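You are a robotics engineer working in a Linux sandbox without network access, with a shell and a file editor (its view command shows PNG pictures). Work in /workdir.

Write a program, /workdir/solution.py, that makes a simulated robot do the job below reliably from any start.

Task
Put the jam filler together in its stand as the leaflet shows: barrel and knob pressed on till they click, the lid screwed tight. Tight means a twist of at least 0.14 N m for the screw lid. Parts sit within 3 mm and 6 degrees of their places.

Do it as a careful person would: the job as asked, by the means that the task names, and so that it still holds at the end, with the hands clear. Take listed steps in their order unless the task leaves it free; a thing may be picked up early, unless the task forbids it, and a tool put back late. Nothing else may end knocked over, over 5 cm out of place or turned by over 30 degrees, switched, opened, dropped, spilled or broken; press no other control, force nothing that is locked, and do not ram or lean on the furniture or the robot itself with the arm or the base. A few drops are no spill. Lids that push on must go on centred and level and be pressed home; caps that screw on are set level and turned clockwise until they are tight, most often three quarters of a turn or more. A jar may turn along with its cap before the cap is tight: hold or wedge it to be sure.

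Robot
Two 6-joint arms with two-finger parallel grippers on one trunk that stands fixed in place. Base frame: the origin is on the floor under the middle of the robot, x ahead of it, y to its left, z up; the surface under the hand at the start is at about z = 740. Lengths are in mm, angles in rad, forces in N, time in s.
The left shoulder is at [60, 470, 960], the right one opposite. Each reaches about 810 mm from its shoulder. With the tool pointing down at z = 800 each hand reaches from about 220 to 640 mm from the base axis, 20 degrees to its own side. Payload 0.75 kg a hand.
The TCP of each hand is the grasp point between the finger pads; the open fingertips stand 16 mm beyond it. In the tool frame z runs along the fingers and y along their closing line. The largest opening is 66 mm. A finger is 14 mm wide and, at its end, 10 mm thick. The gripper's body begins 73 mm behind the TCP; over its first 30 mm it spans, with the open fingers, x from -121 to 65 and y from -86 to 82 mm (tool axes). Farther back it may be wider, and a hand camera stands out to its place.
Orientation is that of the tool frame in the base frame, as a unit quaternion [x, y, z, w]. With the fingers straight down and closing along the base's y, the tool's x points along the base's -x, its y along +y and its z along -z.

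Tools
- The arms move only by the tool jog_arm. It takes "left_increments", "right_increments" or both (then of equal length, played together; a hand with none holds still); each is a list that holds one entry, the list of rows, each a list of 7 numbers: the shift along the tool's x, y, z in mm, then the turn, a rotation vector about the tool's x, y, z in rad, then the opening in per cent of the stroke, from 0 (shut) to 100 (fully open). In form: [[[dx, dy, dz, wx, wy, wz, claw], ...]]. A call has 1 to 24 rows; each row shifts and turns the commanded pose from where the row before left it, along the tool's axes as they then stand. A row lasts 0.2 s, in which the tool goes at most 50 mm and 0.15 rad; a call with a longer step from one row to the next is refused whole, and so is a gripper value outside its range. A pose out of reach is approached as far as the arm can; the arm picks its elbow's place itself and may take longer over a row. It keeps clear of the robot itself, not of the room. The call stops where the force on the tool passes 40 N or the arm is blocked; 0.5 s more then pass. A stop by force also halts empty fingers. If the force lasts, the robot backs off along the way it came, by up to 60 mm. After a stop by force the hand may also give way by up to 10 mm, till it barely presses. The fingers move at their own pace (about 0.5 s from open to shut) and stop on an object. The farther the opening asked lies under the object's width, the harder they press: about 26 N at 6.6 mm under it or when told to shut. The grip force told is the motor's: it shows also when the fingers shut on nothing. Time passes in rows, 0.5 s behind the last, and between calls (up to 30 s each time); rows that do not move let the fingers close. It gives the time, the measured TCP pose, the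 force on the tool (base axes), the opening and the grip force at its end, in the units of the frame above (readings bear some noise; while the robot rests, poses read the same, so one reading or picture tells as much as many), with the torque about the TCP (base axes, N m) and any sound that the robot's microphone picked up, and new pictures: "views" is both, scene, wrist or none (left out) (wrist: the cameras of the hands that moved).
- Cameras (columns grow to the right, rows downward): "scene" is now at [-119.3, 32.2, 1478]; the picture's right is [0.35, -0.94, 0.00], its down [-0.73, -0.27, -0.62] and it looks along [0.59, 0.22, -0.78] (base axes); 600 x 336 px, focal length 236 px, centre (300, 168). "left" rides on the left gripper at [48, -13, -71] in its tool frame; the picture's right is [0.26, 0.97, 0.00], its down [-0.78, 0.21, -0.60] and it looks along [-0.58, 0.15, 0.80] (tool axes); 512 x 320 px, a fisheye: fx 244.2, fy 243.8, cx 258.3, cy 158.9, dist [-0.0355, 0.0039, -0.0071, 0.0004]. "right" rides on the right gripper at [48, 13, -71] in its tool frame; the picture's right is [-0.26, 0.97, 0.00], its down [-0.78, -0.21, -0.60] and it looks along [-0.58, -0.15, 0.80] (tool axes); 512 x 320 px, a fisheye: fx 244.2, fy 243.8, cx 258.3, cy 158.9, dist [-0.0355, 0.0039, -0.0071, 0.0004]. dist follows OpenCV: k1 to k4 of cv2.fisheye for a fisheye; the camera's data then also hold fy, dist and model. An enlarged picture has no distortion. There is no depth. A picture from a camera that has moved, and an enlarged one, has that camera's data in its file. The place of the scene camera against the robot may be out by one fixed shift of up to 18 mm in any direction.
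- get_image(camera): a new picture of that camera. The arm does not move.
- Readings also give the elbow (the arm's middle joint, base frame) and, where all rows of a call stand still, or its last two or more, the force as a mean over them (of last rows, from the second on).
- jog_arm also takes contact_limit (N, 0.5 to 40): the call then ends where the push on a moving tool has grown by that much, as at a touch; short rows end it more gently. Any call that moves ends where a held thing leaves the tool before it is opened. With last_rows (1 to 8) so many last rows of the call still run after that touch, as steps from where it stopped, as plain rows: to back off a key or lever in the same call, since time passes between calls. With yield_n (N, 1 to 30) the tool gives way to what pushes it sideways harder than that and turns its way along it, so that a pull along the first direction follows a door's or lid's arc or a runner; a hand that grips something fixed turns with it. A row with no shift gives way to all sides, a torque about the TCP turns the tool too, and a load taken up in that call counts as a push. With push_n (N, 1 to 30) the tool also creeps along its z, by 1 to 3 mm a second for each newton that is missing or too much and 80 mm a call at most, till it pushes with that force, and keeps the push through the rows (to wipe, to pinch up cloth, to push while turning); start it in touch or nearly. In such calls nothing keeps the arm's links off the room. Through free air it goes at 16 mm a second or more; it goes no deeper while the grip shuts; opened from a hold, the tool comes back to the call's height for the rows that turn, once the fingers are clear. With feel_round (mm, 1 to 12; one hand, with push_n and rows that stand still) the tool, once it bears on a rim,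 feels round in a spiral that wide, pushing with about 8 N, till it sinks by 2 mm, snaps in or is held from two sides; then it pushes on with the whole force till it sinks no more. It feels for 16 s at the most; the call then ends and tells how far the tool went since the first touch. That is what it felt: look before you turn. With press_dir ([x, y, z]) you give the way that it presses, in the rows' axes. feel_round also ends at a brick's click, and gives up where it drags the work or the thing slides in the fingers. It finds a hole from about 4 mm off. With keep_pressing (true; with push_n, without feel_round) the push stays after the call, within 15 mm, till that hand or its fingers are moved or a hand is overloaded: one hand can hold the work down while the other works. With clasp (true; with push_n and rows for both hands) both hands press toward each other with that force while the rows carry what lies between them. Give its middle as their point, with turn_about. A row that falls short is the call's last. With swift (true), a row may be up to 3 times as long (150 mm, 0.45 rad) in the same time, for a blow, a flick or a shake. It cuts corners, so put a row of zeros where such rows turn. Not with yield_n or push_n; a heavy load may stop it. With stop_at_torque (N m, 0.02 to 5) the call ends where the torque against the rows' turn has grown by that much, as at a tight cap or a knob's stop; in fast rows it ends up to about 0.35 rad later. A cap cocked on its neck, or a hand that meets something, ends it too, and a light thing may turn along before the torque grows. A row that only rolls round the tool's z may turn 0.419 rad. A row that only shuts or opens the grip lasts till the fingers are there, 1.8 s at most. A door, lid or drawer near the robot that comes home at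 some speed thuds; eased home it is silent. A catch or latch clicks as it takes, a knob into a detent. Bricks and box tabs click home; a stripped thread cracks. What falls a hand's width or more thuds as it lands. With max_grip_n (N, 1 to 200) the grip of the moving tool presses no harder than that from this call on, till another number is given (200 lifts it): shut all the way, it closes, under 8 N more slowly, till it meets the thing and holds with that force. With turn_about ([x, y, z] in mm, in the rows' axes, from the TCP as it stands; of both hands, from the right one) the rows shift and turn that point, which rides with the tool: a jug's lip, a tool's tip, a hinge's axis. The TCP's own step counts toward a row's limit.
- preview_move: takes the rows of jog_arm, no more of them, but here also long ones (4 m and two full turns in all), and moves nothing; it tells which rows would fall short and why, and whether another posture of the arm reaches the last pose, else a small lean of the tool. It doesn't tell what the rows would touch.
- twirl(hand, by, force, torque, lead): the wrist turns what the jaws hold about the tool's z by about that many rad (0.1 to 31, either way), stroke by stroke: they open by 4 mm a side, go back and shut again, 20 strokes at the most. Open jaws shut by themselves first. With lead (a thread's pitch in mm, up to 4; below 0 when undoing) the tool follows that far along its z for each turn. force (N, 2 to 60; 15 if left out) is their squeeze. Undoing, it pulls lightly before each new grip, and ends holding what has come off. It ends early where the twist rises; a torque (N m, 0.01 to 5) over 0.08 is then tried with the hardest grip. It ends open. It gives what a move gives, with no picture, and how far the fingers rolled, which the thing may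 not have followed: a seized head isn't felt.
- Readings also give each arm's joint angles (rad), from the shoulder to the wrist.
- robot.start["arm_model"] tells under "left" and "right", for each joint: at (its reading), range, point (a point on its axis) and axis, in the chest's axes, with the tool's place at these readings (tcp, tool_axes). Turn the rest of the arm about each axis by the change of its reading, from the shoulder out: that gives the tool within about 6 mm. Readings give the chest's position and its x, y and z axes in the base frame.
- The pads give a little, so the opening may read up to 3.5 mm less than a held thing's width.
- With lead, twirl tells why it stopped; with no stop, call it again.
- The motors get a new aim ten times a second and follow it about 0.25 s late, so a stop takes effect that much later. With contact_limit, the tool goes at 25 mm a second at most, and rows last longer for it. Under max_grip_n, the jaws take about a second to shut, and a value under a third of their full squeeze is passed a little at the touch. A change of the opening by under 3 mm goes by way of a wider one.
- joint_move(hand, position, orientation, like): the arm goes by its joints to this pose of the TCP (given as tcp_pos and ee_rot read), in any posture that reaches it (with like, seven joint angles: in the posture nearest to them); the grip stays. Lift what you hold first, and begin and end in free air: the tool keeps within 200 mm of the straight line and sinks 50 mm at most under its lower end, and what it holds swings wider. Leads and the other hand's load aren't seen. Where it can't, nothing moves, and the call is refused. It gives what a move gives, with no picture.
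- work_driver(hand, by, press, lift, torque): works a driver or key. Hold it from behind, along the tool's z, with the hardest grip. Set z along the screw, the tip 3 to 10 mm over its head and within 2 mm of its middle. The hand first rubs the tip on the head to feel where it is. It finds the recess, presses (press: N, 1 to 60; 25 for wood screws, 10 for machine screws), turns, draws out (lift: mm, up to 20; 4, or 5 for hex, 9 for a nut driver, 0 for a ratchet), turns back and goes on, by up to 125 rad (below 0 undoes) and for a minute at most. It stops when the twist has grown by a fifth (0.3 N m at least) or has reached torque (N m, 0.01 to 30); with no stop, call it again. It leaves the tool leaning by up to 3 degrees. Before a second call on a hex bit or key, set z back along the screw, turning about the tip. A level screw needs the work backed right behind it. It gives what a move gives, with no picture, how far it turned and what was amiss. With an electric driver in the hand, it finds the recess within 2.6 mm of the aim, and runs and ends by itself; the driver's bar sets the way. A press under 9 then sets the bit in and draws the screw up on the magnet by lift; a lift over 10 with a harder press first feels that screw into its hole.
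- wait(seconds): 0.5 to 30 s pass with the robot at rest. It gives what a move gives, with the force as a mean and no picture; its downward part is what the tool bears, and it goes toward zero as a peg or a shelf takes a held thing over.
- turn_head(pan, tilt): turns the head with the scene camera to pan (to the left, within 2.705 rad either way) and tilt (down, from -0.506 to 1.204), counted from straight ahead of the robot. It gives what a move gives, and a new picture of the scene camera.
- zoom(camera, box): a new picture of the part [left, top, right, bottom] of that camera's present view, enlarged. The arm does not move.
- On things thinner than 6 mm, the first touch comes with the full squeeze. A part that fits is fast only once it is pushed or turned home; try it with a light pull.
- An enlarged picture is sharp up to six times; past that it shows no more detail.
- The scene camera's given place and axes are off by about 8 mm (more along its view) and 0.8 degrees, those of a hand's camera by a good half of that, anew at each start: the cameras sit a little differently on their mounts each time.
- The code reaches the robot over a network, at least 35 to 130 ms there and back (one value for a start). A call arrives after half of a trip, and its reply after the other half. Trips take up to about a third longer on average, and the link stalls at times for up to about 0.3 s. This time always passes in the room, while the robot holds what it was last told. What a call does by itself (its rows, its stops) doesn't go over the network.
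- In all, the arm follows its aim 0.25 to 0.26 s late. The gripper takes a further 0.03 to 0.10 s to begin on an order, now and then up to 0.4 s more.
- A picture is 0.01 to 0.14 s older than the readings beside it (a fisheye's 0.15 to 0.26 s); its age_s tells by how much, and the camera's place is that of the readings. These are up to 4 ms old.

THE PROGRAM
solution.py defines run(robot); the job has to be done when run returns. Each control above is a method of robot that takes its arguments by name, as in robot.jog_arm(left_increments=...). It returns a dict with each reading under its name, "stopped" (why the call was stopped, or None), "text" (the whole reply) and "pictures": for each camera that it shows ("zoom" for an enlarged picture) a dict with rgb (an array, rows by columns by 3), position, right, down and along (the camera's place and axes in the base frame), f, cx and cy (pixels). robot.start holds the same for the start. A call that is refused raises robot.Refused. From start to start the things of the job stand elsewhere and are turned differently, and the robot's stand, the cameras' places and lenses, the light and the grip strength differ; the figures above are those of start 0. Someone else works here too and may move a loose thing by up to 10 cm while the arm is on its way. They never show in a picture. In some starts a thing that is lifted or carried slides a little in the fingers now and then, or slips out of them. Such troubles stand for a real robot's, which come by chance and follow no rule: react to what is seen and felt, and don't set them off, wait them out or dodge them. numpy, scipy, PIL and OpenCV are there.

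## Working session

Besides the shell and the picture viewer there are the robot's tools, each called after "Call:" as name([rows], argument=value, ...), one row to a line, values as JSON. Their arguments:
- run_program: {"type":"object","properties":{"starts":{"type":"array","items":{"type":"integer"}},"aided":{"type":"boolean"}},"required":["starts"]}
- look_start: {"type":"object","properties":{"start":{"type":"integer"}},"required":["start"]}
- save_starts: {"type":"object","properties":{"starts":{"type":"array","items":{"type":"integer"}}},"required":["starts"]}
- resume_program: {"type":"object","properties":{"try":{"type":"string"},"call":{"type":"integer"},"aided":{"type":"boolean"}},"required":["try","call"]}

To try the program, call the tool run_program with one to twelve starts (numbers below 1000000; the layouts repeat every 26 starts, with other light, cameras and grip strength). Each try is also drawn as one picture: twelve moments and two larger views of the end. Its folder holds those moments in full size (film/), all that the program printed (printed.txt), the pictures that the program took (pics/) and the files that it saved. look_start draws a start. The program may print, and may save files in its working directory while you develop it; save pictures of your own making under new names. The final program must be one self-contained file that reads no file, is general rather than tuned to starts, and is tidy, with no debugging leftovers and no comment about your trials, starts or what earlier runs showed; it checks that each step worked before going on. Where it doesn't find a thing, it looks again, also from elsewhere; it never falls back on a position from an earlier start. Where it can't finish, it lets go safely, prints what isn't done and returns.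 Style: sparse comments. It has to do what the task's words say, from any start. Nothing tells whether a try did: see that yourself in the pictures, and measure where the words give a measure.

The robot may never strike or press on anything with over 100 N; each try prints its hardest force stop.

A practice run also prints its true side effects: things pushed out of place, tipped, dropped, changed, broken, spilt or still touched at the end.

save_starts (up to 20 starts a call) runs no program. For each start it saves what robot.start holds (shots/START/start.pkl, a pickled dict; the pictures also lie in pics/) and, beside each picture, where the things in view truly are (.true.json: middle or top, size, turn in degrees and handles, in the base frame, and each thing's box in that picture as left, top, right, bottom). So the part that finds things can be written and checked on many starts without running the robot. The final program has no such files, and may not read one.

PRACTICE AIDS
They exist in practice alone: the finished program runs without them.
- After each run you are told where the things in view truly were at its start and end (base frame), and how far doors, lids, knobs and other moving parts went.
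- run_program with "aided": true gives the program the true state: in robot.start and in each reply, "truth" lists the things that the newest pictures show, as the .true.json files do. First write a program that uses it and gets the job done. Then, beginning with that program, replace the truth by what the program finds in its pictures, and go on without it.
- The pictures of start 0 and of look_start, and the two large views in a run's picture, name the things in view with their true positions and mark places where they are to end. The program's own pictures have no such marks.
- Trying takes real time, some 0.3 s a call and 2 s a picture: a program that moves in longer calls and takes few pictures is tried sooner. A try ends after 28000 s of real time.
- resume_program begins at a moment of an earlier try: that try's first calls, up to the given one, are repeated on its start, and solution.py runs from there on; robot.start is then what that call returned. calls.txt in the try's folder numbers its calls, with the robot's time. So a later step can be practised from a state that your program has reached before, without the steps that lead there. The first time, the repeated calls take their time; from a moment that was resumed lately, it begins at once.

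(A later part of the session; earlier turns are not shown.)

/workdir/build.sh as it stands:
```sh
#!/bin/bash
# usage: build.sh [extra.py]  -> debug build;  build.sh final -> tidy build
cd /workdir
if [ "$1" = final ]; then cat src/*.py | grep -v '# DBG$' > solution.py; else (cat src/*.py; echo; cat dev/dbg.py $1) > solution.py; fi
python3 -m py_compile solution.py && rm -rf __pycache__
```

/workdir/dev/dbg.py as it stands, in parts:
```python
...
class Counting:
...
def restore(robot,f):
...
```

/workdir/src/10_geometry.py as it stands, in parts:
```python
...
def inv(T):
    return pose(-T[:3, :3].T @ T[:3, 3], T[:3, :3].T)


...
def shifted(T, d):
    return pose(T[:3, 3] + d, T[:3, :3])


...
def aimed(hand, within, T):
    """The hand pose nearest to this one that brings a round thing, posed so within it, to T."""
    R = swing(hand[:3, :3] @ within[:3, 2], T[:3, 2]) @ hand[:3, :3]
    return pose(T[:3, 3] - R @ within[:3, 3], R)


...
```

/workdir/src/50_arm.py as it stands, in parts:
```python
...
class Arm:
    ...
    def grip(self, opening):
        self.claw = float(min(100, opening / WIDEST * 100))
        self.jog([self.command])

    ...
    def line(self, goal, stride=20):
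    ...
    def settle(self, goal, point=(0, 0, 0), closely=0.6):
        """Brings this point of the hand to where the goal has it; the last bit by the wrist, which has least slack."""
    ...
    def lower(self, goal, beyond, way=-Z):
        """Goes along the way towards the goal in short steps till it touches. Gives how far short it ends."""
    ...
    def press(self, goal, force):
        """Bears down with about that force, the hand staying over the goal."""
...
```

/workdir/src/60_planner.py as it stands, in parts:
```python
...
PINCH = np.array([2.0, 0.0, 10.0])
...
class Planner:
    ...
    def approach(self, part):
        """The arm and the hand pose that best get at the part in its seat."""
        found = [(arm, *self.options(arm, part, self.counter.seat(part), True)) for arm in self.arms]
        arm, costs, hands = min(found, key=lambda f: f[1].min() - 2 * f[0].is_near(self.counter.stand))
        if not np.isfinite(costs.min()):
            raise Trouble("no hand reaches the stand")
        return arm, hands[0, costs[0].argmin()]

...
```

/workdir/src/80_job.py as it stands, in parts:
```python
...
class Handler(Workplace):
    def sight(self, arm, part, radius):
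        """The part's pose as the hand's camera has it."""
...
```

```bash
cd /workdir && cat dev/res235.py dev/res225.py; cat src/35_things.py
```

```text
def run(robot):
    from types import SimpleNamespace
    robot=Counting(robot)
    start=pickle.load(open('/workdir/shots/235/start.pkl','rb')); START[0]=start
    job=Job(SimpleNamespace(start=start)); job.robot=robot
    for a in job.arms:
        a.robot=robot; a.read(robot.wait(seconds=.5)); a.command=a.before=a.wanted=a.q
    c=job.counter; c.built=c.parts[:5]
    try:
        job.calibrate(); checkpoint(job,'cal'); job.install(c.knob)
        for arm in job.arms: job.park(arm)
        print('done')
    except Exception:
        log(traceback.format_exc()); print(traceback.format_exc())
def run(robot):
    r=robot; robot=Counting(robot)
    job,_=restore(robot,'049_start225/cp190_nozzle.pkl')
    def peek(tag):
        rep=r.get_image(camera='scene')
        print(tag,rep.get('time'),[ (t['middle'] if 'middle' in t else t) for t in rep.get('truth',[]) if 'nozzle' in t['name']],rep.get('heard'))
    peek('start')
    _c=Arm.check
    def check(self,reply): _c(self,reply); print(reply.get('heard')); peek(self.side)
    Arm.check=check
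    try: job.advance(job.counter.nozzle)
    except Trouble as t: print(t)
    peek('end')
# ---------------------------------------------------------------- things

def leaning(tilts, count):
    """Turns by each tilt, towards that many sides."""
    return [rot(bearing(a) * tilt) for tilt in tilts for a in np.arange(count) * 2 * np.pi / count]


class Thing:
    """Something on the counter: its shape, colour, the height of its coloured middle, and its pose if known."""

    def __init__(self, name, shape, colour=None, heart=0.0):
        self.name, self.shape, self.colour, self.heart = name, shape, colour, Z * heart
        self.pose, self.glimpse, self.doubted = None, None, []
        self.core = self.heart[None]

    def attitudes(self):
        yield [rot(Z * a) for a in deg(np.arange(0, 360, 12))]


class Part(Thing):
    """A round part.

    tilts: those at which it comes to rest; it is laid down at the first, or tipped into that from one of tipping.
    seat: its height in the stand; it first meets the rest by entry higher, and stands less than proud higher
    before it is home. grips: (height, width), the first for fitting it, with the hand leaning within leans.
    pusher: the opening with which the fingertips bear on its top. skew: how far askew it can be taken when it lies.
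    """

    def __init__(self, name, shape, colour, heart, tilts, seat, entry, proud, grips, leans, pusher,
                 tipping=(), skew=0, clicks=False):
        super().__init__(name, shape, colour, heart)
        self.lying, self.tilts, self.tipping = deg(tilts[0]), deg(tilts), deg(tipping)
        self.seat, self.entry, self.proud = seat, entry, proud
        self.grips, self.leans, self.pusher, self.skew, self.clicks = grips, deg(leans), pusher, deg(skew), clicks
        self.rims, self.clicked = shape.rims(), False
        self.core = np.c_[self.rims[::5, :2] / 2, self.rims[::5, 2].clip(5, shape.height - 5)]

    def attitudes(self):
        """Sets of likely turns, the likeliest first."""
        count = 12 if self.shape.height < 30 else 60
        yield [np.eye(3)]
        yield leaning(self.tilts, count) + [rot(X * np.pi)]
        yield leaning(deg([30, 50, 90, 110, 150]), min(count, 24))

    def righted(self, view, T, others=()):
        """Of two poses with the same outline, the right one: the barrel has a band, the lid a boss, a collar no top."""
        flipped = T @ pose(Z * (17 if self.shape is LID else self.shape.height), rot(X * np.pi))
        as_before = 0 if self.pose is None else T[:3, 2] @ self.pose[:3, 2]
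        if self.shape is LID:
            (_, quality), (flipped, match) = (view.fit(LID, at, others, slack=(2, 0.05)) for at in (T, flipped))
            log(f"  lid as is {quality:.2f} flipped {match:.2f}")  # DBG
            return flipped if match > quality + 0.03 else T
        if self.shape is BARREL:
            log("  band", band(view, T, others), band(view, flipped, others), level=2)  # DBG
            return flipped if band(view, flipped, others) > band(view, T, others) + 0.025 * as_before else T
        return flipped if self.shape is COLLAR and T[2, 2] + 0.3 * as_before < 0 else T

    @property
    def tilt(self):
        return angle(self.pose[:3, 2], Z)


def band(view, T, others):
    """How plainly a barrel so posed shows the edge of its cream band."""
    eye = apply(inv(T), view.eye)
    side = np.array([23 * bearing(a) for a in np.arctan2(eye[1], eye[0]) + deg(np.arange(-60, 61, 5))])
    points = apply(T, side + np.outer((71.5, 70.5, 69.5, 66.5, 65.5, 64.5), Z)[:, None])
    pixels = view.project(points)
    shown = ((pixels > 0) & (pixels < view.size - 1)).all((0, 2))
    for shape, at in others:
        shown &= ~shape.hides(apply(inv(at), points[0]), apply(inv(at), view.eye))
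    if shown.sum() < 5:
        return 0.06
    colours = view.sample(view.log, pixels)[:, shown]
    step = np.median(colours[:3].mean(0) - colours[3:].mean(0), 0)
    return step @ (1.03, 0.03, -0.97) + 0.4 * abs(step.mean())


COLOURS = {
    "wood": lambda r, g, b: (r > 1.22 * b) & (r < 2.2 * b) & (g > 0.7 * r) & (g < r),
    "dark": lambda r, g, b: (np.maximum(r, b) < 0.62) & (b < 1.45 * g) & (r < 1.25 * b),
    "red": lambda r, g, b: (r > 2 * g) & (r > 2 * b) & (r > 0.4),
    "yellow": lambda r, g, b: (g > 2.4 * b) & (g > 0.6 * r) & (r > 0.5),
    "blue": lambda r, g, b: (b > 1.8 * r) & (b > 1.3 * g) & (g > 1.25 * r),
    "white": lambda r, g, b: np.minimum(np.minimum(r, g), b) > 1.17,
}


class Counter:
    """What is known of the counter, and how to find things on it in a picture."""

    def __init__(self):
        self.leaflet = Thing("leaflet", LEAFLET)
        self.board = Thing("board", BOARD, "wood", 9)
        self.stand = Thing("stand", STAND, "dark", 12)
        self.nozzle = Part("nozzle", NOZZLE, None, 55, [70, 129], seat=23, entry=22, proud=9,
                           grips=[(69, 52), (17, 7)], leans=(15, 45), pusher=26, tipping=[98])
        self.barrel = Part("barrel", BARREL, None, 40, [90], seat=95, entry=10, proud=8.5,
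                           grips=[(62, 46), (40, 46), (18, 46)], leans=(5, 25), pusher=31, skew=20, clicks=True)
        self.piston = Part("piston", PISTON, "blue", 8, [99, 86, 110], seat=105, entry=70, proud=6,
                           grips=[(86, 9.8), (55, 9.8), (32, 9.8)], leans=(5, 25), pusher=0, skew=36)
        self.lid = Part("lid", LID, "white", 14, [90, 15, 30, 45], seat=163, entry=41, proud=10.5,
                        grips=[(11, 54), (15, 54)], leans=(5, 35), pusher=30)
        self.collar = Part("collar", COLLAR, "yellow", 7, [90, 15, 30, 45], seat=185, entry=33, proud=8,
                           grips=[(9.5, 28), (12.5, 28)], leans=(5, 35), pusher=17)
        self.knob = Part("knob", KNOB, "red", 18, [63, 15, 30, 45, 90], seat=207, entry=11, proud=8.5,
                         grips=[(18, 38), (3, 24)], leans=(15, 35), pusher=8, tipping=[82], clicks=True)
        self.parts = [self.nozzle, self.barrel, self.piston, self.lid, self.collar, self.knob]
        self.built = []
        self.edge = None

    def placed(self, without=()):
        return [t for t in [self.leaflet, self.board, self.stand] + self.parts
                if t.pose is not None and t not in without]

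    def bodies(self, without=()):
        return [(t.shape, t.pose) for t in self.placed(without)]

    def clearance(self, balls, without=()):
        """The least gap from balls (x, y, z, radius along the last axis) to any thing but the board's plank."""
        points = balls[..., :3]
        bodies = self.bodies([self.board, *without]) + [(CUP, self.board.pose @ CUP_PLACE), (PLATFORM, pose())]
        return (np.min([shape.gap(apply(inv(T), points)) for shape, T in bodies], 0) - balls[..., 3]).min(-1)

    def seat(self, part):
        """Where the part belongs."""
        return pose(apply(self.stand.pose, Z * part.seat))

    @property
    def top(self):
        return max([85] + [part.seat + part.shape.height for part in self.built])

    def assembly(self, with_stand=True):
        """What is built so far as one shape, in the stand's frame."""
        return Group([(STAND, pose())] * with_stand + [(p.shape, pose(Z * p.seat)) for p in self.built], Z * (self.top - 35))

    def is_mounted(self, part):
        """Whether the part sits on the assembly, though perhaps not yet home."""
        if part.pose is None:
            return False
        off = apply(inv(self.seat(part)) @ part.pose, part.shape.centre) - part.shape.centre
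        return norm(off[:2]) < 7 and -6 < off[2] < 13 and part.tilt < deg(12)

    def set_stand(self, T):
        """Takes the stand, and what is in it, to be there and level."""
        self.stand.pose = upright(T @ pose(Z * (self.top - 35)), TABLE)
        for part in self.built:
            part.pose = self.seat(part)

    def inland(self, points):
        """How far these points are from the counter's front edge."""
        return points[..., 0] - np.polyval(self.edge, points[..., 1])

    def ground(self, points, border=0.0):
        """The height of the counter, the board or the stand's foot under these points."""
        height = np.full(points.shape[:-1], TABLE)
        for thing, middle, half, rise in ((self.board, (0, 0), (95, 130), 9), (self.stand, (0, 12.3), (60, 67.5), 12.4)):
            if thing.pose is not None:
                local = abs(apply(inv(thing.pose), points)[..., :2] - middle)
                height[(local < np.add(half, border)).all(-1)] = TABLE + rise
        return height

    def hover(self, thing, T):
        """How high the thing would be over what bears it."""
        if not isinstance(thing, Part):
            return T[2, 3] - TABLE
        points = apply(T, thing.rims)
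        heights = points[:, 2] - self.ground(points) + 1000 * (self.inland(points) < 0)
        return heights.min() % 1000 if heights.min() > 500 else heights.min()

    def rocked(self, part, T, tilt):
        """The pose brought to that tilt, and down on what bears it."""
        T = tilted(T, tilt, part.heart)
        return shifted(T, -Z * self.hover(part, T))

    def grounded(self, thing, T, eye):
        """The pose moved along the line of sight till it rests."""
        ray = unit(apply(T, thing.shape.centre) - eye)
        for _ in range(2):
            T = shifted(T, ray * self.hover(thing, T) / -ray[2])
        return T

    def is_free(self, thing, T, eye):
        """Whether the thing could be there, given the others, and be seen past the leaflet."""
        centre = apply(T, thing.heart)
        core = np.maximum(np.vstack([centre, apply(T, thing.core)]), (-np.inf, -np.inf, TABLE + 13))
        if self.leaflet.pose is not None:
            near, far = apply(inv(self.leaflet.pose), eye), apply(inv(self.leaflet.pose), core)
            crossing = near[1] + (far[:, 1] - near[1]) * near[0] / (near[0] - far[:, 0])
            if ((far[:, 0] > 0) & (abs(crossing) < 212)).mean() > 0.75:
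                return False
        return self.inland(centre) > -25 and all(shape.gap(apply(inv(at), core)).min() > 0
                                                 for shape, at in self.bodies([thing]))


class Overview:
    """A picture of the counter, with its colours measured against the counter's own."""

    CELL = 2.0
    CORNER = np.array([190.0, -430.0])
    GRID = np.stack(np.meshgrid(np.arange(190, 840, CELL), np.arange(-430, 620, CELL), indexing="ij"), -1)

    def __init__(self, view, counter, screens=(), before=None):
        self.view, self.counter, self.screens, self.before = view, counter, list(screens), before
        middle = np.s_[80:220, 40:460]
        colours = self.plan(view.rgb, TABLE)[middle]
        bare = (colours.sum(2) > 0) & (counter.ground(np.insert(self.GRID[middle], 2, TABLE, -1), 10) == TABLE)
        self.colours = view.rgb / (np.median(colours[bare], 0) if bare.any() else view.rgb.mean((0, 1)))

    def plan(self, image, height, view=None):
        """The image as seen from above, if all it shows lay at that height."""
        return self.view.sample(image, (view or self.view).project(np.insert(self.GRID, 2, height, -1)))

    def front_edge(self):
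        grey = cv2.blur(self.plan(self.colours, TABLE).max(2), (9, 1))
        drop = np.minimum(grey[2:] - grey[:-2], 0.25)
        beyond = cv2.blur(np.minimum(grey, 1), (1, 15), anchor=(0, 14))[:-2]
        columns = np.arange(80, 480, 4)
        score = (drop * (beyond < 0.75))[:, columns]
        y = self.GRID[0, columns, 1]
        lines = [(slope, x) for slope in np.arange(-0.15, 0.15, 0.005) for x in range(225, 400, 2)]
        rows = np.array([(slope * y + x - self.CORNER[0]) / self.CELL - 0.5 for slope, x in lines]).astype(int)
        return lines[score[rows.clip(0), np.arange(len(y))].mean(1).argmax()]

    def unexplained(self, without):
        """The share of the picture in which no known thing but these shows."""
        mask = np.ones(self.view.size[::-1], np.float32)
        for shape, T in self.counter.bodies(without):
            pixels = self.view.outline(shape, T, 5.0, beyond=1000)[1]
            if len(pixels) > 2:
                cv2.fillConvexPoly(mask, cv2.convexHull(np.int32(pixels)), 0)
        return mask

    def busy_places(self, thing):
        """A grid of places, each with a search radius, near which edges crowd that belong to nothing known."""
        xx, _, yy = cv2.split(self.view.slopes(1.0)[0])
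        edges = self.plan((xx + yy > FAINT ** 2) * self.unexplained([self.counter.board]), TABLE + 25)
        crowded = cv2.blur(edges * (self.counter.inland(self.GRID) > 0), (19, 19)) > 0.12
        busy = cv2.dilate(np.uint8(crowded), np.ones((55, 55), np.uint8))[10:290:45, 35::45].ravel()
        grid = np.insert(self.GRID[10:290:45, 35::45].reshape(-1, 2), 2, TABLE + 4 + min(thing.heart[2], 25), -1)
        return [(p, 62) for p in grid[busy > 0] if self.counter.inland(p) > -45]

    def coloured_places(self, thing):
        """Places, each with a search radius, where the thing's colour shows."""
        height = TABLE + 4 + min(thing.heart[2], 25)
        mask = COLOURS[thing.colour](*cv2.split(self.plan(self.colours, height)))
        mask = np.uint8(mask & (self.counter.inland(self.GRID) > (0 if thing.colour == "dark" else -20)))
        large = not isinstance(thing, Part)
        mask = cv2.morphologyEx(mask, cv2.MORPH_OPEN, np.ones((13, 13) if large else (2, 2)))
        if thing.colour == "wood":
            mask = cv2.morphologyEx(mask, cv2.MORPH_CLOSE, np.ones((41, 41)))
        _, _, stats, centres = cv2.connectedComponentsWithStats(mask)
        places = [np.append(self.CORNER + centres[i, ::-1] * self.CELL, height)
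                  for i in np.argsort(-stats[:, 4]) if i and stats[i, 4] > (600 if large else 12)]
        places = [p for p in places if self.counter.is_free(thing, pose(p - thing.heart), self.view.eye)]
        return [(p, 45 if large else 18) for p in places[:4]]

    def changed_places(self):
        """Places, each with a search radius, where edges show that were not in the picture before."""
        def strength(view, reach):
            xx, _, yy = cv2.split(view.slopes(1.0)[0])
            return self.plan(cv2.dilate(np.sqrt(xx + yy), np.ones((reach, reach))), height, view)

        counter, height = self.counter, TABLE + 20
        now, then = strength(self.view, 3), strength(self.before, 7)
        fresh = (now > 1.5 * then + 0.006) & (then > 0) & (counter.inland(self.GRID) > -25)
        share, places = cv2.blur(fresh * self.plan(self.unexplained([counter.board, counter.stand]), height), (21, 21)), []
        while share.max() > 0.04 and len(places) < 8:
            log("  change", self.GRID.reshape(-1, 2)[share.argmax()], f"{share.max():.2f}", level=2)  # DBG
            spot = self.GRID.reshape(-1, 2)[share.argmax()]
            share[np.linalg.norm(self.GRID - spot, axis=2) < 50] = 0
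            places.append((np.append(spot, height), 45))
        return places

    def find_leaflet(self):
        T = self.counter.leaflet.pose
        if T is not None:
            return self.view.find(LEAFLET, upright(T, TABLE), 18, slack=((15, 15, 2), (0.005, 0.02, 0.05)))[0]
        guesses = [pose((x, y, TABLE), rot(Z * a)) for x in (620, 680) for y in (-40, 40, 120)
                   for a in deg(np.arange(-12, 13, 3))]
        return self.best(self.counter.leaflet, [(T, 55) for T in guesses], 4, anywhere=True)[0]

    def best(self, thing, guesses, keep, anywhere=False):
        """Sweeps round each guess, fits the most promising and gives the best pose with its quality."""
        view, counter, shape = self.view, self.counter, thing.shape
        large = not isinstance(thing, Part)
        peaks = []
        for T, radius in guesses:
            centre = apply(T, shape.centre)
            scale, pixel = view.scale(centre), view.project(centre)
            if (abs(pixel - view.size / 2) > view.size / 2 + radius * scale).any():
                continue
            score, shifts = view.sweep(shape, T, radius * scale, max(2, round(scale * (2.5 if large else 1.2))))
            for value, shift in summits(score, shifts, 2):
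                ray = view.ray(pixel + shift)
                peaks.append((value, shifted(T, view.eye + ray * (centre[2] - view.eye[2]) / ray[2] - centre)))
        others = self.screens + ([] if large else counter.bodies([thing]))
        found, tried = [], []
        for _, T in sorted(peaks, key=lambda peak: -peak[0]):
            marks = apply(T, shape.centre + 20 * (np.eye(3) if large else np.outer((0, 1), Z)))
            if all(abs(marks - other).max() > 3.5 for other in tried) and (anywhere or counter.is_free(thing, T, view.eye)):
                tried.append(marks)
                slack = (15, (0.02, 0.02, 0.1)) if large else (10, 0.02 if T[2, 2] > 0.99 else 0.15)
                for spread in (6, 3, 1.5) if large else (1.5,):
                    T, quality = view.fit(shape, T, others, spread, slack)
                whole = len(view.outline(shape, T, 3.0, beyond=1000)[0])
                shown = len(view.outline(shape, T, 3.0, others)[0]) / max(1, whole)
                rest = T if anywhere else counter.grounded(thing, T, view.eye)
                doubts = sum(norm(apply(rest, shape.centre) - place) < 15 for place in thing.doubted)
                doubts += not (anywhere or counter.is_free(thing, rest, view.eye))
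                found.append((T, quality * min(1, shown / 0.6) - 0.2 * doubts))
                if len(found) == keep:
                    break
        return better(*found)

    def find_at(self, thing, places, enough):
        best = (None, 0.0)
        for rank, attitudes in enumerate(thing.attitudes()):
            guesses = [(self.counter.grounded(thing, pose(p - R @ thing.heart, R), self.view.eye), radius)
                       for p, radius in places for R in attitudes]
            T, quality = self.best(thing, guesses, 6 + 6 * rank)
            if quality > best[1] + 0.03 * rank:
                best = (T, quality)
            if best[1] > enough:
                break
        return best

    def find(self, thing, hints=()):
        """The thing's pose on the counter and how well it matches. Colour, hints and edges tell where to look."""
        best = self.best(thing, [(thing.pose, 15)], 2) if thing.pose is not None else (None, 0.0)
        if thing.colour and best[1] < 0.65:
            best = better(best, self.find_at(thing, self.coloured_places(thing), 0.85))
        if thing.colour in ("red", "yellow", "blue"):
            return best
        if best[1] < 0.65:
            best = better(best, self.find_at(thing, hints, 0.7))
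        if best[1] < (0.55 if thing.colour else 0.65):
            other = self.find_at(thing, self.busy_places(thing), 0.7 if thing.colour else 0.62)
            best = other if other[1] > max(best[1] + 0.05, 0.5 * bool(thing.colour)) else best
        return best

    def find_perched(self, part):
        """The part's pose somewhere on top of the assembly, and how well it matches."""
        seat, others = self.counter.seat(part), self.screens + self.counter.bodies([part])
        T, quality = self.view.find(part.shape, shifted(seat, 3 * Z), 6, others, slack=(2, 0.03))
        if quality > 0.55:
            return shifted(seat, 2 * Z), quality
        rises = np.linspace(part.entry / 2, max(part.entry, self.counter.top - part.seat), 3)
        guesses = [(shifted(turned(seat, R, apply(seat, part.heart)), Z * rise), 16)
                   for rise in rises for R in [np.eye(3)] + leaning(deg([12, 26]), 8)]
        T, quality = self.best(part, guesses, 6, anywhere=True)
        return T, quality - 0.1
```

```bash
cd /workdir && cat src/60_planner.py src/70_workplace.py
```

```text
# ---------------------------------------------------------------- planning

PINCH = np.array([2.0, 0.0, 10.0])
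STANDOFF = 55.0
LEANS = deg(np.arange(-180, 180, 10))
GRASPS = np.array([[pose(R=tool_axes(spin, lean)) @ pose(-PINCH) for spin in deg(np.arange(0, 360, 10))]
                   for lean in LEANS])


def gape(width):
    """How far the fingers open to take something this wide."""
    return min(WIDEST, width + 24)


@lru_cache(None)
def snags(part):
    """For each grip and lean: whether the shutting fingers would meet a wider stretch of the part first."""
    pad = np.linspace([(-1.85, 1.5, 17.5), (3, 1.5, 17.5), (8.45, 1.5, 17.5)], [(-15, 5, -26), (1, 5, -26), (17, 5, -26)], 15)
    return np.array([[part.shape.gap(apply(pose(Z * height) @ grasp, pad + Y * width / 2)).min() == 0
                      for grasp in GRASPS[:, 0]] for height, width in part.grips])


def moved(hands, shifts):
    hands = hands.copy()
    hands[..., :3, 3] += shifts
    return hands


class Planner:
    """Chooses grasps, places to put a part down on the way, and routes."""

    def __init__(self, counter, arms):
        self.counter, self.arms = counter, arms
        self.failed = []

    def room(self, arm, hands, opening, part=None):
        """The least gap round hand and forearm, leaving out that part. The fingers may come near the ground."""
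        balls = arm.balls(hands, opening)
        floor = balls[..., 2] - balls[..., 3] - self.counter.ground(balls[..., :3], 6)
        floor[..., :10] = 8 + 5 * floor[..., :10]
        return np.minimum(floor.min(-1), self.counter.clearance(balls, [part]))

    def options(self, arm, part, T, fitting=False, skew=0.0):
        """For each grip and lean: the cost of the best way round the part to hold it at T, and that hand pose.
        With skew the fingers come at it askew, and turn it as they shut.
        """
        T = levelled(T)
        hands = np.array([pose(apply(T, Z * height), rot(Z * skew) @ T[:3, :3]) @ GRASPS for height, _ in part.grips])
        allowed = (hands[..., 2, 2] < -0.3) & (abs(hands[..., 2, 1]) < 0.55)
        if fitting:
            allowed[1:] = False
            allowed[:, (LEANS < part.leans[0]) | (LEANS > part.leans[1])] = False
        costs = np.full(allowed.shape, np.inf)
        for i, (_, width) in enumerate(part.grips):
            if not len(at := hands[i][allowed[i]]):
                continue
            lift = Z * (part.entry + 30 if fitting else 40)
            stations = np.array([at, moved(at, -STANDOFF * at[:, :3, 2]), moved(at, lift)])
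            q = inverse(arm.shoulder, stations) - arm.offsets
            free = margin(q).min(0)
            good = (free > -0.05) & (np.ptp(q, axis=0).max(-1) < 0.8)
            if not good.any():
                continue
            at, q, stations = at[good], q[0, good], stations[:, good]
            room = self.room(arm, stations[:2], gape(width), part).min(0)
            body = arm.balls(at, gape(width))[:, 10:]
            room = np.minimum(room, 8 + (part.shape.gap(apply(inv(T), body[..., :3])) - body[..., 3]).min(-1))
            cost = (4 * (1 - room / 25).clip(0) ** 2 + 2 * (1 - free[good] / 0.4).clip(0) ** 2
                    + 0.3 * q[:, 3] ** 2 + 0.05 * q[:, 5] ** 2
                    + 20 * at[:, 2, 1] ** 2 + 2 * (1 + at[:, 2, 2]) + 2 * at[:, 2, 0].clip(0) + 0.3 * i)
            cost += sum(2.5 * (np.einsum("nij,ij->n", at[:, :3, :3], R) > 2.85) for R in self.failed)
            if fitting:
                farther = moved(stations[2], 15 * unit((T[:3, 3] - arm.shoulder) * (1, 1, 0)))
                cost += 6 * (margin(arm.joints(farther)) < 0)
            strain = np.maximum(3 - room, 100 * (0.04 - free[good]))
            cost += (strain > 0) * (10 + 2 * strain)
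            costs[(i, *np.array(np.nonzero(allowed[i]))[:, good])] = np.where(room > -4, cost, np.inf)
        costs += 15 * snags(part)[..., None]
        if fitting:
            costs += 6 * (LEANS - part.leans.mean())[:, None] ** 2
        best = costs.argmin(2)[..., None]
        return np.take_along_axis(costs, best, 2)[..., 0], np.take_along_axis(hands, best[..., None, None], 2)[:, :, 0]

    def spots(self, part, R, count):
        """Free, even places within both arms' reach where the part could rest turned so."""
        counter = self.counter
        grid = np.array([(x, y, TABLE) for x in range(290, 600, 12) for y in range(-180, 240, 12)])
        body = (part.rims[::4] - part.shape.centre) @ R.T
        body[:, 2] -= body[:, 2].min()
        points = grid[:, None] + body
        grid[:, 2] = counter.ground(points, 10).max(1)
        even = (counter.ground(points, -10).min(1) == grid[:, 2]) & (counter.inland(points).min(1) > 20)
        grid = grid[even]
        room = counter.clearance(np.insert(grid[:, None] + body, 3, 0, -1), [part])
        far = np.max([np.linalg.norm((grid - arm.shoulder)[:, :2], axis=1) for arm in self.arms], 0)
        may_roll = R[2, 2] < 0.9
        brink = ((145 if may_roll else 110) - counter.inland(grid)).clip(0)
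        score = np.where(room > 10, room.clip(0, 55) - 0.3 * far.clip(570) - 0.3 * brink, -np.inf)
        cost = 0.02 * (45 - room).clip(0) + (0.05 if may_roll else 0.015) * brink
        for _ in range(count):
            if np.isfinite(score).any():
                i = score.argmax()
                score[np.linalg.norm(grid - grid[i], axis=1) < 45] = -np.inf
                T = pose(grid[i] - R @ part.shape.centre, R)
                yield shifted(T, -Z * counter.hover(part, T)), cost[i]

    def rests(self, part):
        """Poses in which the part could rest on the counter, each with a cost."""
        standing = [] if part is self.counter.nozzle else list(self.spots(part, np.eye(3), 10))
        lying = [(T, cost + (2 if part.shape.height > 30 else 8) + 0.5 * np.cos(a) ** 2)
                 for a in deg(np.arange(0, 360, 20)) for T, cost in self.spots(part, rot(bearing(a) * part.lying), 3)]
        return standing + lying

    def plan(self, part, aside=False):
        """The first move of the cheapest way into the stand: arm, grasp, hand poses at both ends, and the part's
        pose if the move ends on the counter. With aside, it does so in any case.
        """
        def table(T, fitting=False, skew=0.0):
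            found = [self.options(arm, part, T, fitting, skew) for arm in self.arms]
            return np.array([f[0] for f in found]), np.array([f[1] for f in found])

        def total(end):
            return start[0] + end[1][0] + end[2]

        seat = table(self.counter.seat(part), True)
        ends = [(None, seat, 0.0)]
        start = table(part.pose) if part.pose is not None else (np.full_like(seat[0], np.inf), seat[1])
        if part.pose is not None and part.skew and abs(part.pose[2, 2]) < 0.5:
            for skew in part.skew * np.array([-1, -0.5, 0.5, 1]):
                costs, hands = table(part.pose, skew=skew)
                costs += 4 + 6 * abs(skew)
                cheaper = costs < start[0]
                start[0][cheaper], start[1][cheaper] = costs[cheaper], hands[cheaper]
        for i, arm in enumerate(self.arms):
            if arm.part is part:
                start[0][(i, *arm.grasp)] = 0
        if aside or total(ends[0]).min() > 5:
            rests = [(T, table(T), cost + 3) for T, cost in self.rests(part)]
            costs = np.array([seat[0]] + [r[1][0] for r in rests]).reshape(len(rests) + 1, -1)
            links = np.array([(row + costs).min(1) for row in costs])
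            onward = np.r_[0, np.full(len(rests), np.inf)]
            for _ in range(3):
                onward[1:] = (links[1:] + onward).min(1) + [r[2] for r in rests]
            ends = ends[aside:] + [(T, found, min(cost, 50) if aside else cost)
                                   for (T, found, _), cost in zip(rests, onward[1:])]
            if min((total(end).min() for end in ends), default=np.inf) > 15:
                tipped = [(self.counter.rocked(part, T, tilt), cost + 1) for T, _, cost in ends for tilt in part.tipping
                          if T is not None and T[2, 2] < 0.9 and np.isfinite(cost)]
                ends += [(T, table(T), cost) for T, cost in tipped]
        end = min(ends, key=lambda end: total(end).min(), default=None)
        if end is None or np.isinf(total(end).min()):
            raise Trouble(f"no hand can bring the {part.name} to the stand")
        best = np.unravel_index(total(end).argmin(), start[0].shape)
        log(f"plan {part.name}: {self.arms[best[0]].side} grip {best[1]} lean {np.degrees(LEANS[best[2]]):.0f} cost {start[0][best]:.1f}+{end[1][0][best]:.1f}+{end[2]:.1f}", None if end[0] is None else (end[0][:3, 3], end[0][:3, 2]))  # DBG
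        return self.arms[best[0]], best[1:], start[1][best], end[1][1][best], end[0]

    def approach(self, part):
        """The arm and the hand pose that best get at the part in its seat."""
        found = [(arm, *self.options(arm, part, self.counter.seat(part), True)) for arm in self.arms]
        arm, costs, hands = min(found, key=lambda f: f[1].min() - 2 * f[0].is_near(self.counter.stand))
        if not np.isfinite(costs.min()):
            raise Trouble("no hand reaches the stand")
        return arm, hands[0, costs[0].argmin()]

    def stroke(self, top):
        """An arm, the point of its hand to set on this spot, and hand poses for a long clockwise turn about it."""
        turns = np.arange(27, -28, -1) / 10
        for pitch in deg([0, 4, 8, 13, 20, 28]):
            point = np.array([min(5.5, 25 * pitch), 0, 16])
            for arm in sorted(self.arms, key=lambda arm: not arm.is_near(self.counter.stand)):
                heading = np.arctan2(*(top - arm.shoulder)[1::-1])
                hands = np.array([pose(top, tool_axes(heading + turn, pitch)) @ pose(-point) for turn in turns])
                good = margin(arm.joints(moved(hands, Z * 9))) > 0.03
                good &= self.counter.clearance(arm.balls(hands, 36)[:, 10:]) > 10
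                span = np.minimum(np.cumprod(good[27::-1]).sum(), np.cumprod(good[27:]).sum()) - 1
                if span >= (12 if pitch < 0.3 else 6):
                    log(f"stroke {arm.side} pitch {np.degrees(pitch):.0f} span {span}")  # DBG
                    return arm, point, hands[27 - span:28 + span]
        raise Trouble("no hand can turn the lid")

    def gaps(self, arm, hands):
        """The least gap round the hand and its load at each of these poses."""
        room = self.room(arm, hands, arm.opening, arm.part)
        if arm.part:
            points = np.array([apply(hand @ arm.held, arm.part.rims[::3]) for hand in hands])
            floor = (points[..., 2] - self.counter.ground(points)).min(1)
            room = np.min([room, floor, self.counter.clearance(np.insert(points, 3, 2, -1), [arm.part])], 0)
        return room

    def route(self, arm, goal):
        """Joint readings to pass on the way to the goal, lifted as far as is needed to keep clear."""
        def above(T, height):
            return np.clip(arm.joints(shifted(T, Z * height)), LOWEST + 0.01, HIGHEST - 0.01)

        best = (-np.inf, None)
        lifts = (0, 40, 90, 150, 220)
        for first, last in sorted(((a, b) for a in lifts for b in lifts), key=sum):
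            route = [above(arm.hand, first)] * (first > 0) + [above(goal, last)] * (last > 0) + [arm.joints(goal)]
            path = np.vstack([np.linspace(a, b, int(abs(b - a).max() / 0.04) + 2) for a, b in zip([arm.q] + route, route)])
            hands = np.array([arm.tool(q + arm.offsets) for q in path])
            room = self.gaps(arm, hands)
            leeway = [room[i] - 3 + 0.25 * np.linalg.norm(hands[:, :3, 3] - hands[i, :3, 3], axis=1) for i in (0, -1)]
            spare = (room - np.minimum(np.minimum(*leeway), 35)).min()
            if spare >= 0:
                return route
            best = max(best, (spare, route), key=lambda b: b[0])
        log("  tight route", best[0])  # DBG
        if best[0] < -25:
            raise Trouble(f"the {arm.side} arm finds no clear way")
        return best[1]


# ---------------------------------------------------------------- moving about and looking

class Missing(Trouble):
    """A part was looked for everywhere in vain."""


class Workplace:
    """Both arms, the head camera and what they know of the counter."""

    def __init__(self, robot):
        self.robot = robot
        self.arms = [Hand(robot, "right"), Hand(robot, "left")]
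        self.counter = Counter()
        self.planner = Planner(self.counter, self.arms)
        self.head = pose()
        self.scene, self.in_work, self.first_pictures, self.changes = None, None, {}, []

    def berth(self, arm):
        """Where the hand waits, out of the head's view of the counter; with a load, over the counter."""
        side = np.sign(arm.shoulder[1])
        if arm.part:
            return pose((450, 170 * side, 1045), tool_axes(-0.65 * side, 0.4))
        return pose((290, 540 * side, 1080), tool_axes(0.3 * side, 0))

    def move(self, arm, goal):
        for q in self.planner.route(arm, goal):
            arm.go(q)
            arm.feel_load()

    def travel(self, arm, goal):
        for other in self.arms:
            if other is not arm:
                self.park(other)
        self.move(arm, goal)

    def is_parked(self, arm):
        return norm((arm.hand - self.berth(arm))[:3, 3]) < 60

    def park(self, arm):
        if self.is_parked(arm):
            return
        if self.counter.stand.pose is None:
            arm.go(arm.joints(self.berth(arm)))
        else:
            self.move(arm, self.berth(arm))

    def turn_head(self, pan):
        self.scene = View(self.robot.turn_head(pan=pan, tilt=0.88)["pictures"]["scene"])

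    def head_view(self, points, columns=1, rows=1):
        """The head's picture of these points, pieced together from enlarged tiles."""
        pixels = self.scene.project(apply(inv(self.head), points))
        grid, tile = np.array([columns, rows]), np.array([25, 14])
        tile *= int(np.clip(np.ceil((np.ptp(pixels, axis=0) / (grid * tile)).max()), 4, 24 // columns))
        corner = np.clip((pixels.min(0) + pixels.max(0) - grid * tile) / 2, 0, self.scene.size - grid * tile).astype(int)
        tiles = [[self.robot.zoom(camera="scene", box=np.r_[corner + tile * (i, j), corner + tile * (i + 1, j + 1)].tolist())
                  ["pictures"]["zoom"] for i in range(columns)] for j in range(rows)]
        rgb = np.vstack([np.hstack([t["rgb"] for t in row]) for row in tiles])
        return View(dict(tiles[0][0], rgb=rgb), self.head @ camera_pose(tiles[0][0]))

    def map_counter(self):
        """Finds the counter's edge, the leaflet, the board and the stand. Gives the picture in which it did."""
        counter = self.counter
        known = [part.pose for part in counter.parts]
        for pan in (0.05, 0.3, -0.2):
            self.turn_head(pan)
            view = self.head_view([(x, y, z) for x, z in ((230, TABLE), (720, 850)) for y in (-380, 570)], 3, 2)
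            first = self.first_pictures.setdefault(pan, view.picture)
            overview = Overview(view, counter, before=View(first, self.head @ camera_pose(first)))
            if counter.edge is None:
                counter.edge = overview.front_edge()
            counter.leaflet.pose = overview.find_leaflet()
            for part in counter.parts:
                part.pose = None
            found = []
            for thing in (counter.board, counter.stand):
                T, quality = overview.find(thing)
                log("survey", thing.name, f"{quality:.2f}", None if T is None else T[:3, 3])  # DBG
                if quality > 0.33:
                    found.append(thing)
                    thing.pose = counter.grounded(thing, T, view.eye)
                    thing.glimpse = apply(inv(self.head), [view.eye, apply(T, thing.shape.centre)])
            if len(found) == 2:
                counter.set_stand(counter.stand.pose)
                return overview
        for part, T in zip(counter.parts, known):
            part.pose = T
        raise Trouble("the stand or the board is not to be seen")

    def locate(self, part, overview, hints):
        """The part's pose on the counter as that picture has it, if it shows; and how well it matches."""
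        T, quality = overview.find(part, hints)
        trusted = quality > 0.5 + 0.05 * min(2, len(part.doubted))
        T = self.counter.grounded(part, part.righted(overview.view, T), overview.view.eye) if trusted else None
        log("survey", part.name, f"{quality:.2f}", None if T is None else (apply(T, part.shape.centre), round(np.degrees(angle(T[:3, 2], Z)))))  # DBG
        return T, quality

    def survey(self):
        """Finds all loose things anew with the head camera."""
        counter = self.counter
        for arm in sorted(self.arms, key=lambda arm: arm.part is not None):
            self.park(arm)
        overview = self.map_counter()
        for part in (counter.knob, counter.collar, counter.piston, counter.lid, counter.nozzle, counter.barrel):
            if part not in counter.built and all(arm.part is not part for arm in self.arms):
                part.pose, quality = self.locate(part, overview, overview.changed_places())
                if part is self.in_work:
                    T, match = overview.find_perched(part)
                    log("  on the stand?", f"{match:.2f}", None if T is None else T[:3, 3])  # DBG
                    if match > max(quality - 0.15, 0.54):
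                        part.pose = T
        self.changes = [spot for spot, _ in overview.changed_places()]
        shot(overview.view, counter.bodies(), "survey")  # DBG

    def seek(self, part):
        """Looks with the hands' cameras: where the head saw something new, behind the stand, then all over."""
        def openness(arm, hand):
            points, eye = cloud(spot + 20 * Z, 35), apply(hand, arm.lens[:3, 3])
            hidden = [shape.hides(apply(inv(T), points), apply(inv(T), eye)) for shape, T in self.counter.bodies()]
            return -np.any(hidden, 0).sum() - norm(arm.shoulder - spot) / 100

        near = self.changes[:4] + [self.counter.stand.pose[:3, 3] + (70, -40, 20)]
        grid = [np.array([x, y, TABLE]) for x, y in itertools.product((350, 560), (-330, -90, 150, 390))]
        part.doubted, best = [], (None, 0.0)
        for spot, distance in [(spot, 270) for spot in near] + [(spot, 380) for spot in grid]:
            if stations := [(arm, T) for arm in self.arms for T in self.vantages(arm, spot, distance)]:
                arm, T = max(stations, key=lambda station: openness(*station))
                arm.grip(WIDEST)
                self.travel(arm, T)
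                view = arm.look([cloud(spot, 1.3 * distance - 230)])
                log("SEEK", part.name, arm.side, spot)  # DBG
                best = better(best, self.locate(part, Overview(view, self.counter, arm.screens()), [(spot, 60)]))
                shot(view, self.counter.bodies() + [(part.shape, best[0])] * (best[0] is not None), "seek", arm.screens())  # DBG
                if best[1] > 0.62:
                    break
        part.pose = best[0]
        if part.pose is None:
            raise Missing(f"the {part.name} is not to be seen")

    def vantages(self, arm, centre, distance):
        """Hand poses, turned in different ways, whose camera sees this point from that distance."""
        heading = np.arctan2(*(centre - arm.shoulder)[1::-1])
        camera = arm.lens[:3, 3] + distance * np.array([-0.34, 0, 0.94])
        for turn, pitch, roll in deg([(0, 12, 0), (30, 28, -45), (-30, 28, 45), (0, 38, 0),
                                      (0, 20, 70), (0, 20, -70), (0, 25, 0)]):
            R = tool_axes(heading + turn, pitch) @ rot(Z * roll)
            T = pose(centre - R @ camera, R)
            if margin(arm.joints(T)) > 0.05 and self.planner.room(arm, T, WIDEST) > 45:
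                yield T

    def calibrate(self):
        """Finds the joint offsets of both arms. Starts over if the sightings disagree, as when a mark was moved."""
        right, left = self.arms
        for tolerated in (15, 30, np.inf):
            right.sightings, left.sightings = [], []
            with suppress(Trouble, self.robot.Refused):
                self.survey()
                if (self.circle(right, self.counter.stand, 260) and self.circle(left, self.counter.board, 330)
                        and self.adjust() < tolerated):
                    return
        raise Trouble("the hands' cameras cannot make out the stand and the board")

    def circle(self, arm, thing, distance):
        """Sights a thing that lies level from three sides, if it can."""
        for T in list(self.vantages(arm, apply(thing.pose, thing.shape.centre), distance))[:5]:
            self.travel(arm, T)
            if arm.gauged < 0.88:
                arm.gauge()
            known = len(arm.sightings) > 0
            others = arm.screens() + self.counter.bodies([thing, self.counter.board, self.counter.leaflet]) * known
            view = arm.look([cloud(apply(thing.pose, thing.shape.centre), 0.8 * thing.shape.reach + (10 if known else 35))])
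            seen, quality = view.search(thing.shape, thing.pose, 30 if known else 60, deg(3 if known else 6), others)
            log("calibrate", arm.side, f"{quality:.2f}", (seen - thing.pose)[:3, 3], np.degrees(rotvec(seen @ inv(thing.pose))))  # DBG
            shot(view, [(thing.shape, seen)], f"calibrate {quality:.2f}", arm.screens(), (thing.pose, arm.q, arm.offsets, arm.mount))  # DBG
            if quality > 0.5:
                arm.sightings.append((thing, arm.q, inv(arm.hand @ arm.mount) @ seen))
                self.adjust()
            if len(arm.sightings) in (0, 3):
                break
        return len(arm.sightings) == 3

    def adjust(self):
        """Fits the joint offsets and the head camera's pose to all sightings of stand and board. Gives the misfit."""
        counter = self.counter
        marks = [counter.stand, counter.board]
        eye = counter.stand.glimpse[0]

        def unpack(x):
            poses = {t: pose((*p[:2], TABLE), rot(Z * p[2])) for t, p in zip(marks, x[18:].reshape(2, 3))}
            return x[:12].reshape(2, 6), shifted(turned(pose(), rot(x[15:18]), eye), x[12:15]), poses

        def misfit(x):
            offsets, head, poses = unpack(x)
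            out = [(offsets / deg([1, 1, 1, 3, 3, 3])).ravel(), x[12:15] / 12, x[15:18] / deg(0.6),
                   (x - start)[20::3] / deg(1.5)]
            for thing in marks:
                origin, point = apply(head, thing.glimpse)
                out.append(np.cross(apply(poses[thing], thing.shape.centre) - point, unit(point - origin)) / 3)
            for arm, offset in zip(self.arms, offsets):
                for thing, q, within in arm.sightings:
                    error = inv(poses[thing]) @ arm.tool(q + offset) @ arm.mount @ within
                    out += [(apply(error, thing.shape.centre) - thing.shape.centre) / 2, rotvec(error) / deg(0.4)]
            return np.concatenate(out)

        start = np.r_[np.zeros(18), np.ravel([(*t.pose[:2, 3], np.arctan2(t.pose[1, 0], t.pose[0, 0])) for t in marks])]
        result = least_squares(misfit, start, x_scale="jac", loss="soft_l1", f_scale=2)
        offsets, head, poses = unpack(result.x)
        for arm, offset in zip(self.arms, offsets):
            arm.offsets = offset
        change, self.head = head @ inv(self.head), head
        for thing in counter.placed():
            thing.pose = poses[thing] if thing in marks else counter.grounded(thing, change @ thing.pose, apply(head, eye))
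        log("adjust", np.degrees(offsets).ravel(), result.x[12:15], np.degrees(result.x[15:18]), f"cost {result.cost:.1f}")  # DBG
        return result.cost
```

```bash
cd /workdir && cat > dev/res233.py <<'EOF'
def run(robot):
    r=robot; robot=Counting(robot)
    job,_=restore(robot,'051_start233/cp387_barrel.pkl'); c=job.counter
    def peek(tag):
        rep=r.get_image(camera='scene')
        print(tag,[(t['name'],t.get('middle')) for t in rep.get('truth',[]) if 'nozzle' in t['name'] or 'barrel' in t['name']],rep.get('heard'))
    peek('start')
    arm,hand=job.planner.approach(c.barrel)
    part=c.barrel; within=inv(hand)@part.pose
    part.pose=job.sight(arm,part,8)
    hand=aimed(hand,within,part.pose)
    arm.line(hand); arm.settle(hand,PINCH,0.9); arm.grip(0)
    peek('gripped')
    for dz in (6,6,6):
        arm.line(shifted(arm.hand,Z*dz)); peek(f'up {arm.hand[2,3]:.1f} {arm.force}')
    arm.heard=''
    arm.lower(hand,6); peek('down '+arm.heard)
    for f in (5,9,12,15,18): arm.press(hand,f); print(f,arm.heard,arm.hand[2,3]-hand[2,3])
    peek('pressed')
EOF
./build.sh dev/res233.py
```

```text
(no output)
```

Call:
resume_program(try="051_start233", call=387, aided=true)

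```text
start 233: the program ran to its end; ended at 562 s after 28 calls; force stops 0; side effects: fill barrel is still touched; picture: runs/052_start233/film.png
truly, at the start (base frame, mm): filler stand middle [527.0, -148.0, 782.0], turned 103.0 degrees; long nozzle middle [564.0, 134.0, 790.0], turned 108.0 degrees; piston middle [356.0, 315.0, 796.0], turned 123.0 degrees; stop collar middle [464.0, 254.0, 755.0], turned -107.0 degrees; barrel middle [530.0, 334.0, 780.0], turned -63.0 degrees; screw lid middle [377.0, 169.0, 756.0], turned -79.0 degrees; knob middle [488.0, 52.0, 760.0], turned 110.0 degrees; drying board middle [490.0, 150.0, 777.0], turned -90.0 degrees
truly, at the end (base frame, mm): filler stand middle [527.0, -148.0, 782.0], turned 103.0 degrees; long nozzle middle [693.0, 135.0, 757.0], turned -158.0 degrees; piston middle [356.0, 315.0, 796.0], turned 123.0 degrees; stop collar middle [458.0, 268.0, 755.0], turned -108.0 degrees; barrel middle [541.0, -143.0, 865.0], turned -128.0 degrees; screw lid middle [460.0, 142.0, 760.0], turned -174.0 degrees; knob middle [480.0, -17.0, 751.0], turned -100.0 degrees; filler leaflet middle [821.0, -22.0, 873.0], turned -84.0 degrees; drying board middle [481.0, 165.0, 777.0], turned -91.0 degrees
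start [('long nozzle', None), ('barrel', None)] None
gripped [('long nozzle', None), ('barrel', None)] None
up 905.1 [ 1.8  1.2 -2. ] [('long nozzle', None), ('barrel', None)] None
up 909.0 [ 0.  -0.5 -2.2] [('long nozzle', None), ('barrel', None)] None
up 914.1 [-0.9 -0.8 -2.9] [('long nozzle', None), ('barrel', None)] None
down  [('long nozzle', None), ('barrel', None)] None
5  -0.12171164791402589
9  -0.3026665893315794
12  -0.4004210238796304
15  -0.5004113339590504
18  -0.5975408366741704
pressed [('long nozzle', None), ('barrel', None)] None
```

```bash
cd /workdir && ./build.sh final && python3 dev/lint.py solution.py | grep -v shadows; grep -n "log(\|shot(\|checkpoint\|DBG\|pickle\|open(" solution.py; awk 'length>130' solution.py | wc -l; wc -l solution.py; cp solution.py bak/solution_053.py; head -30 solution.py
```

```text
attrs never read set()
348:        self.log = np.log(self.rgb + 25)
0
1943 solution.py
"""Assembles the jam filler: nozzle, barrel, piston, lid, collar and knob, in the leaflet's order.

The head camera maps the counter. Each grasp and each fit is then steered by the hand's own
camera, which matches the known shapes against the edges in enlarged pictures.
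Lengths are in mm, angles in rad; a pose is a 4x4 matrix.
"""
import itertools
from contextlib import suppress
from functools import lru_cache

import cv2
import numpy as np
from numpy.lib.stride_tricks import sliding_window_view
from scipy.optimize import least_squares
from scipy.spatial.transform import Rotation

TABLE = 740.0
X, Y, Z = np.eye(3)
deg = np.radians


class Trouble(Exception):
    """A step did not work."""


# ---------------------------------------------------------------- geometry

def unit(v):
    return v / (np.linalg.norm(v, axis=-1, keepdims=True) + 1e-12)
```

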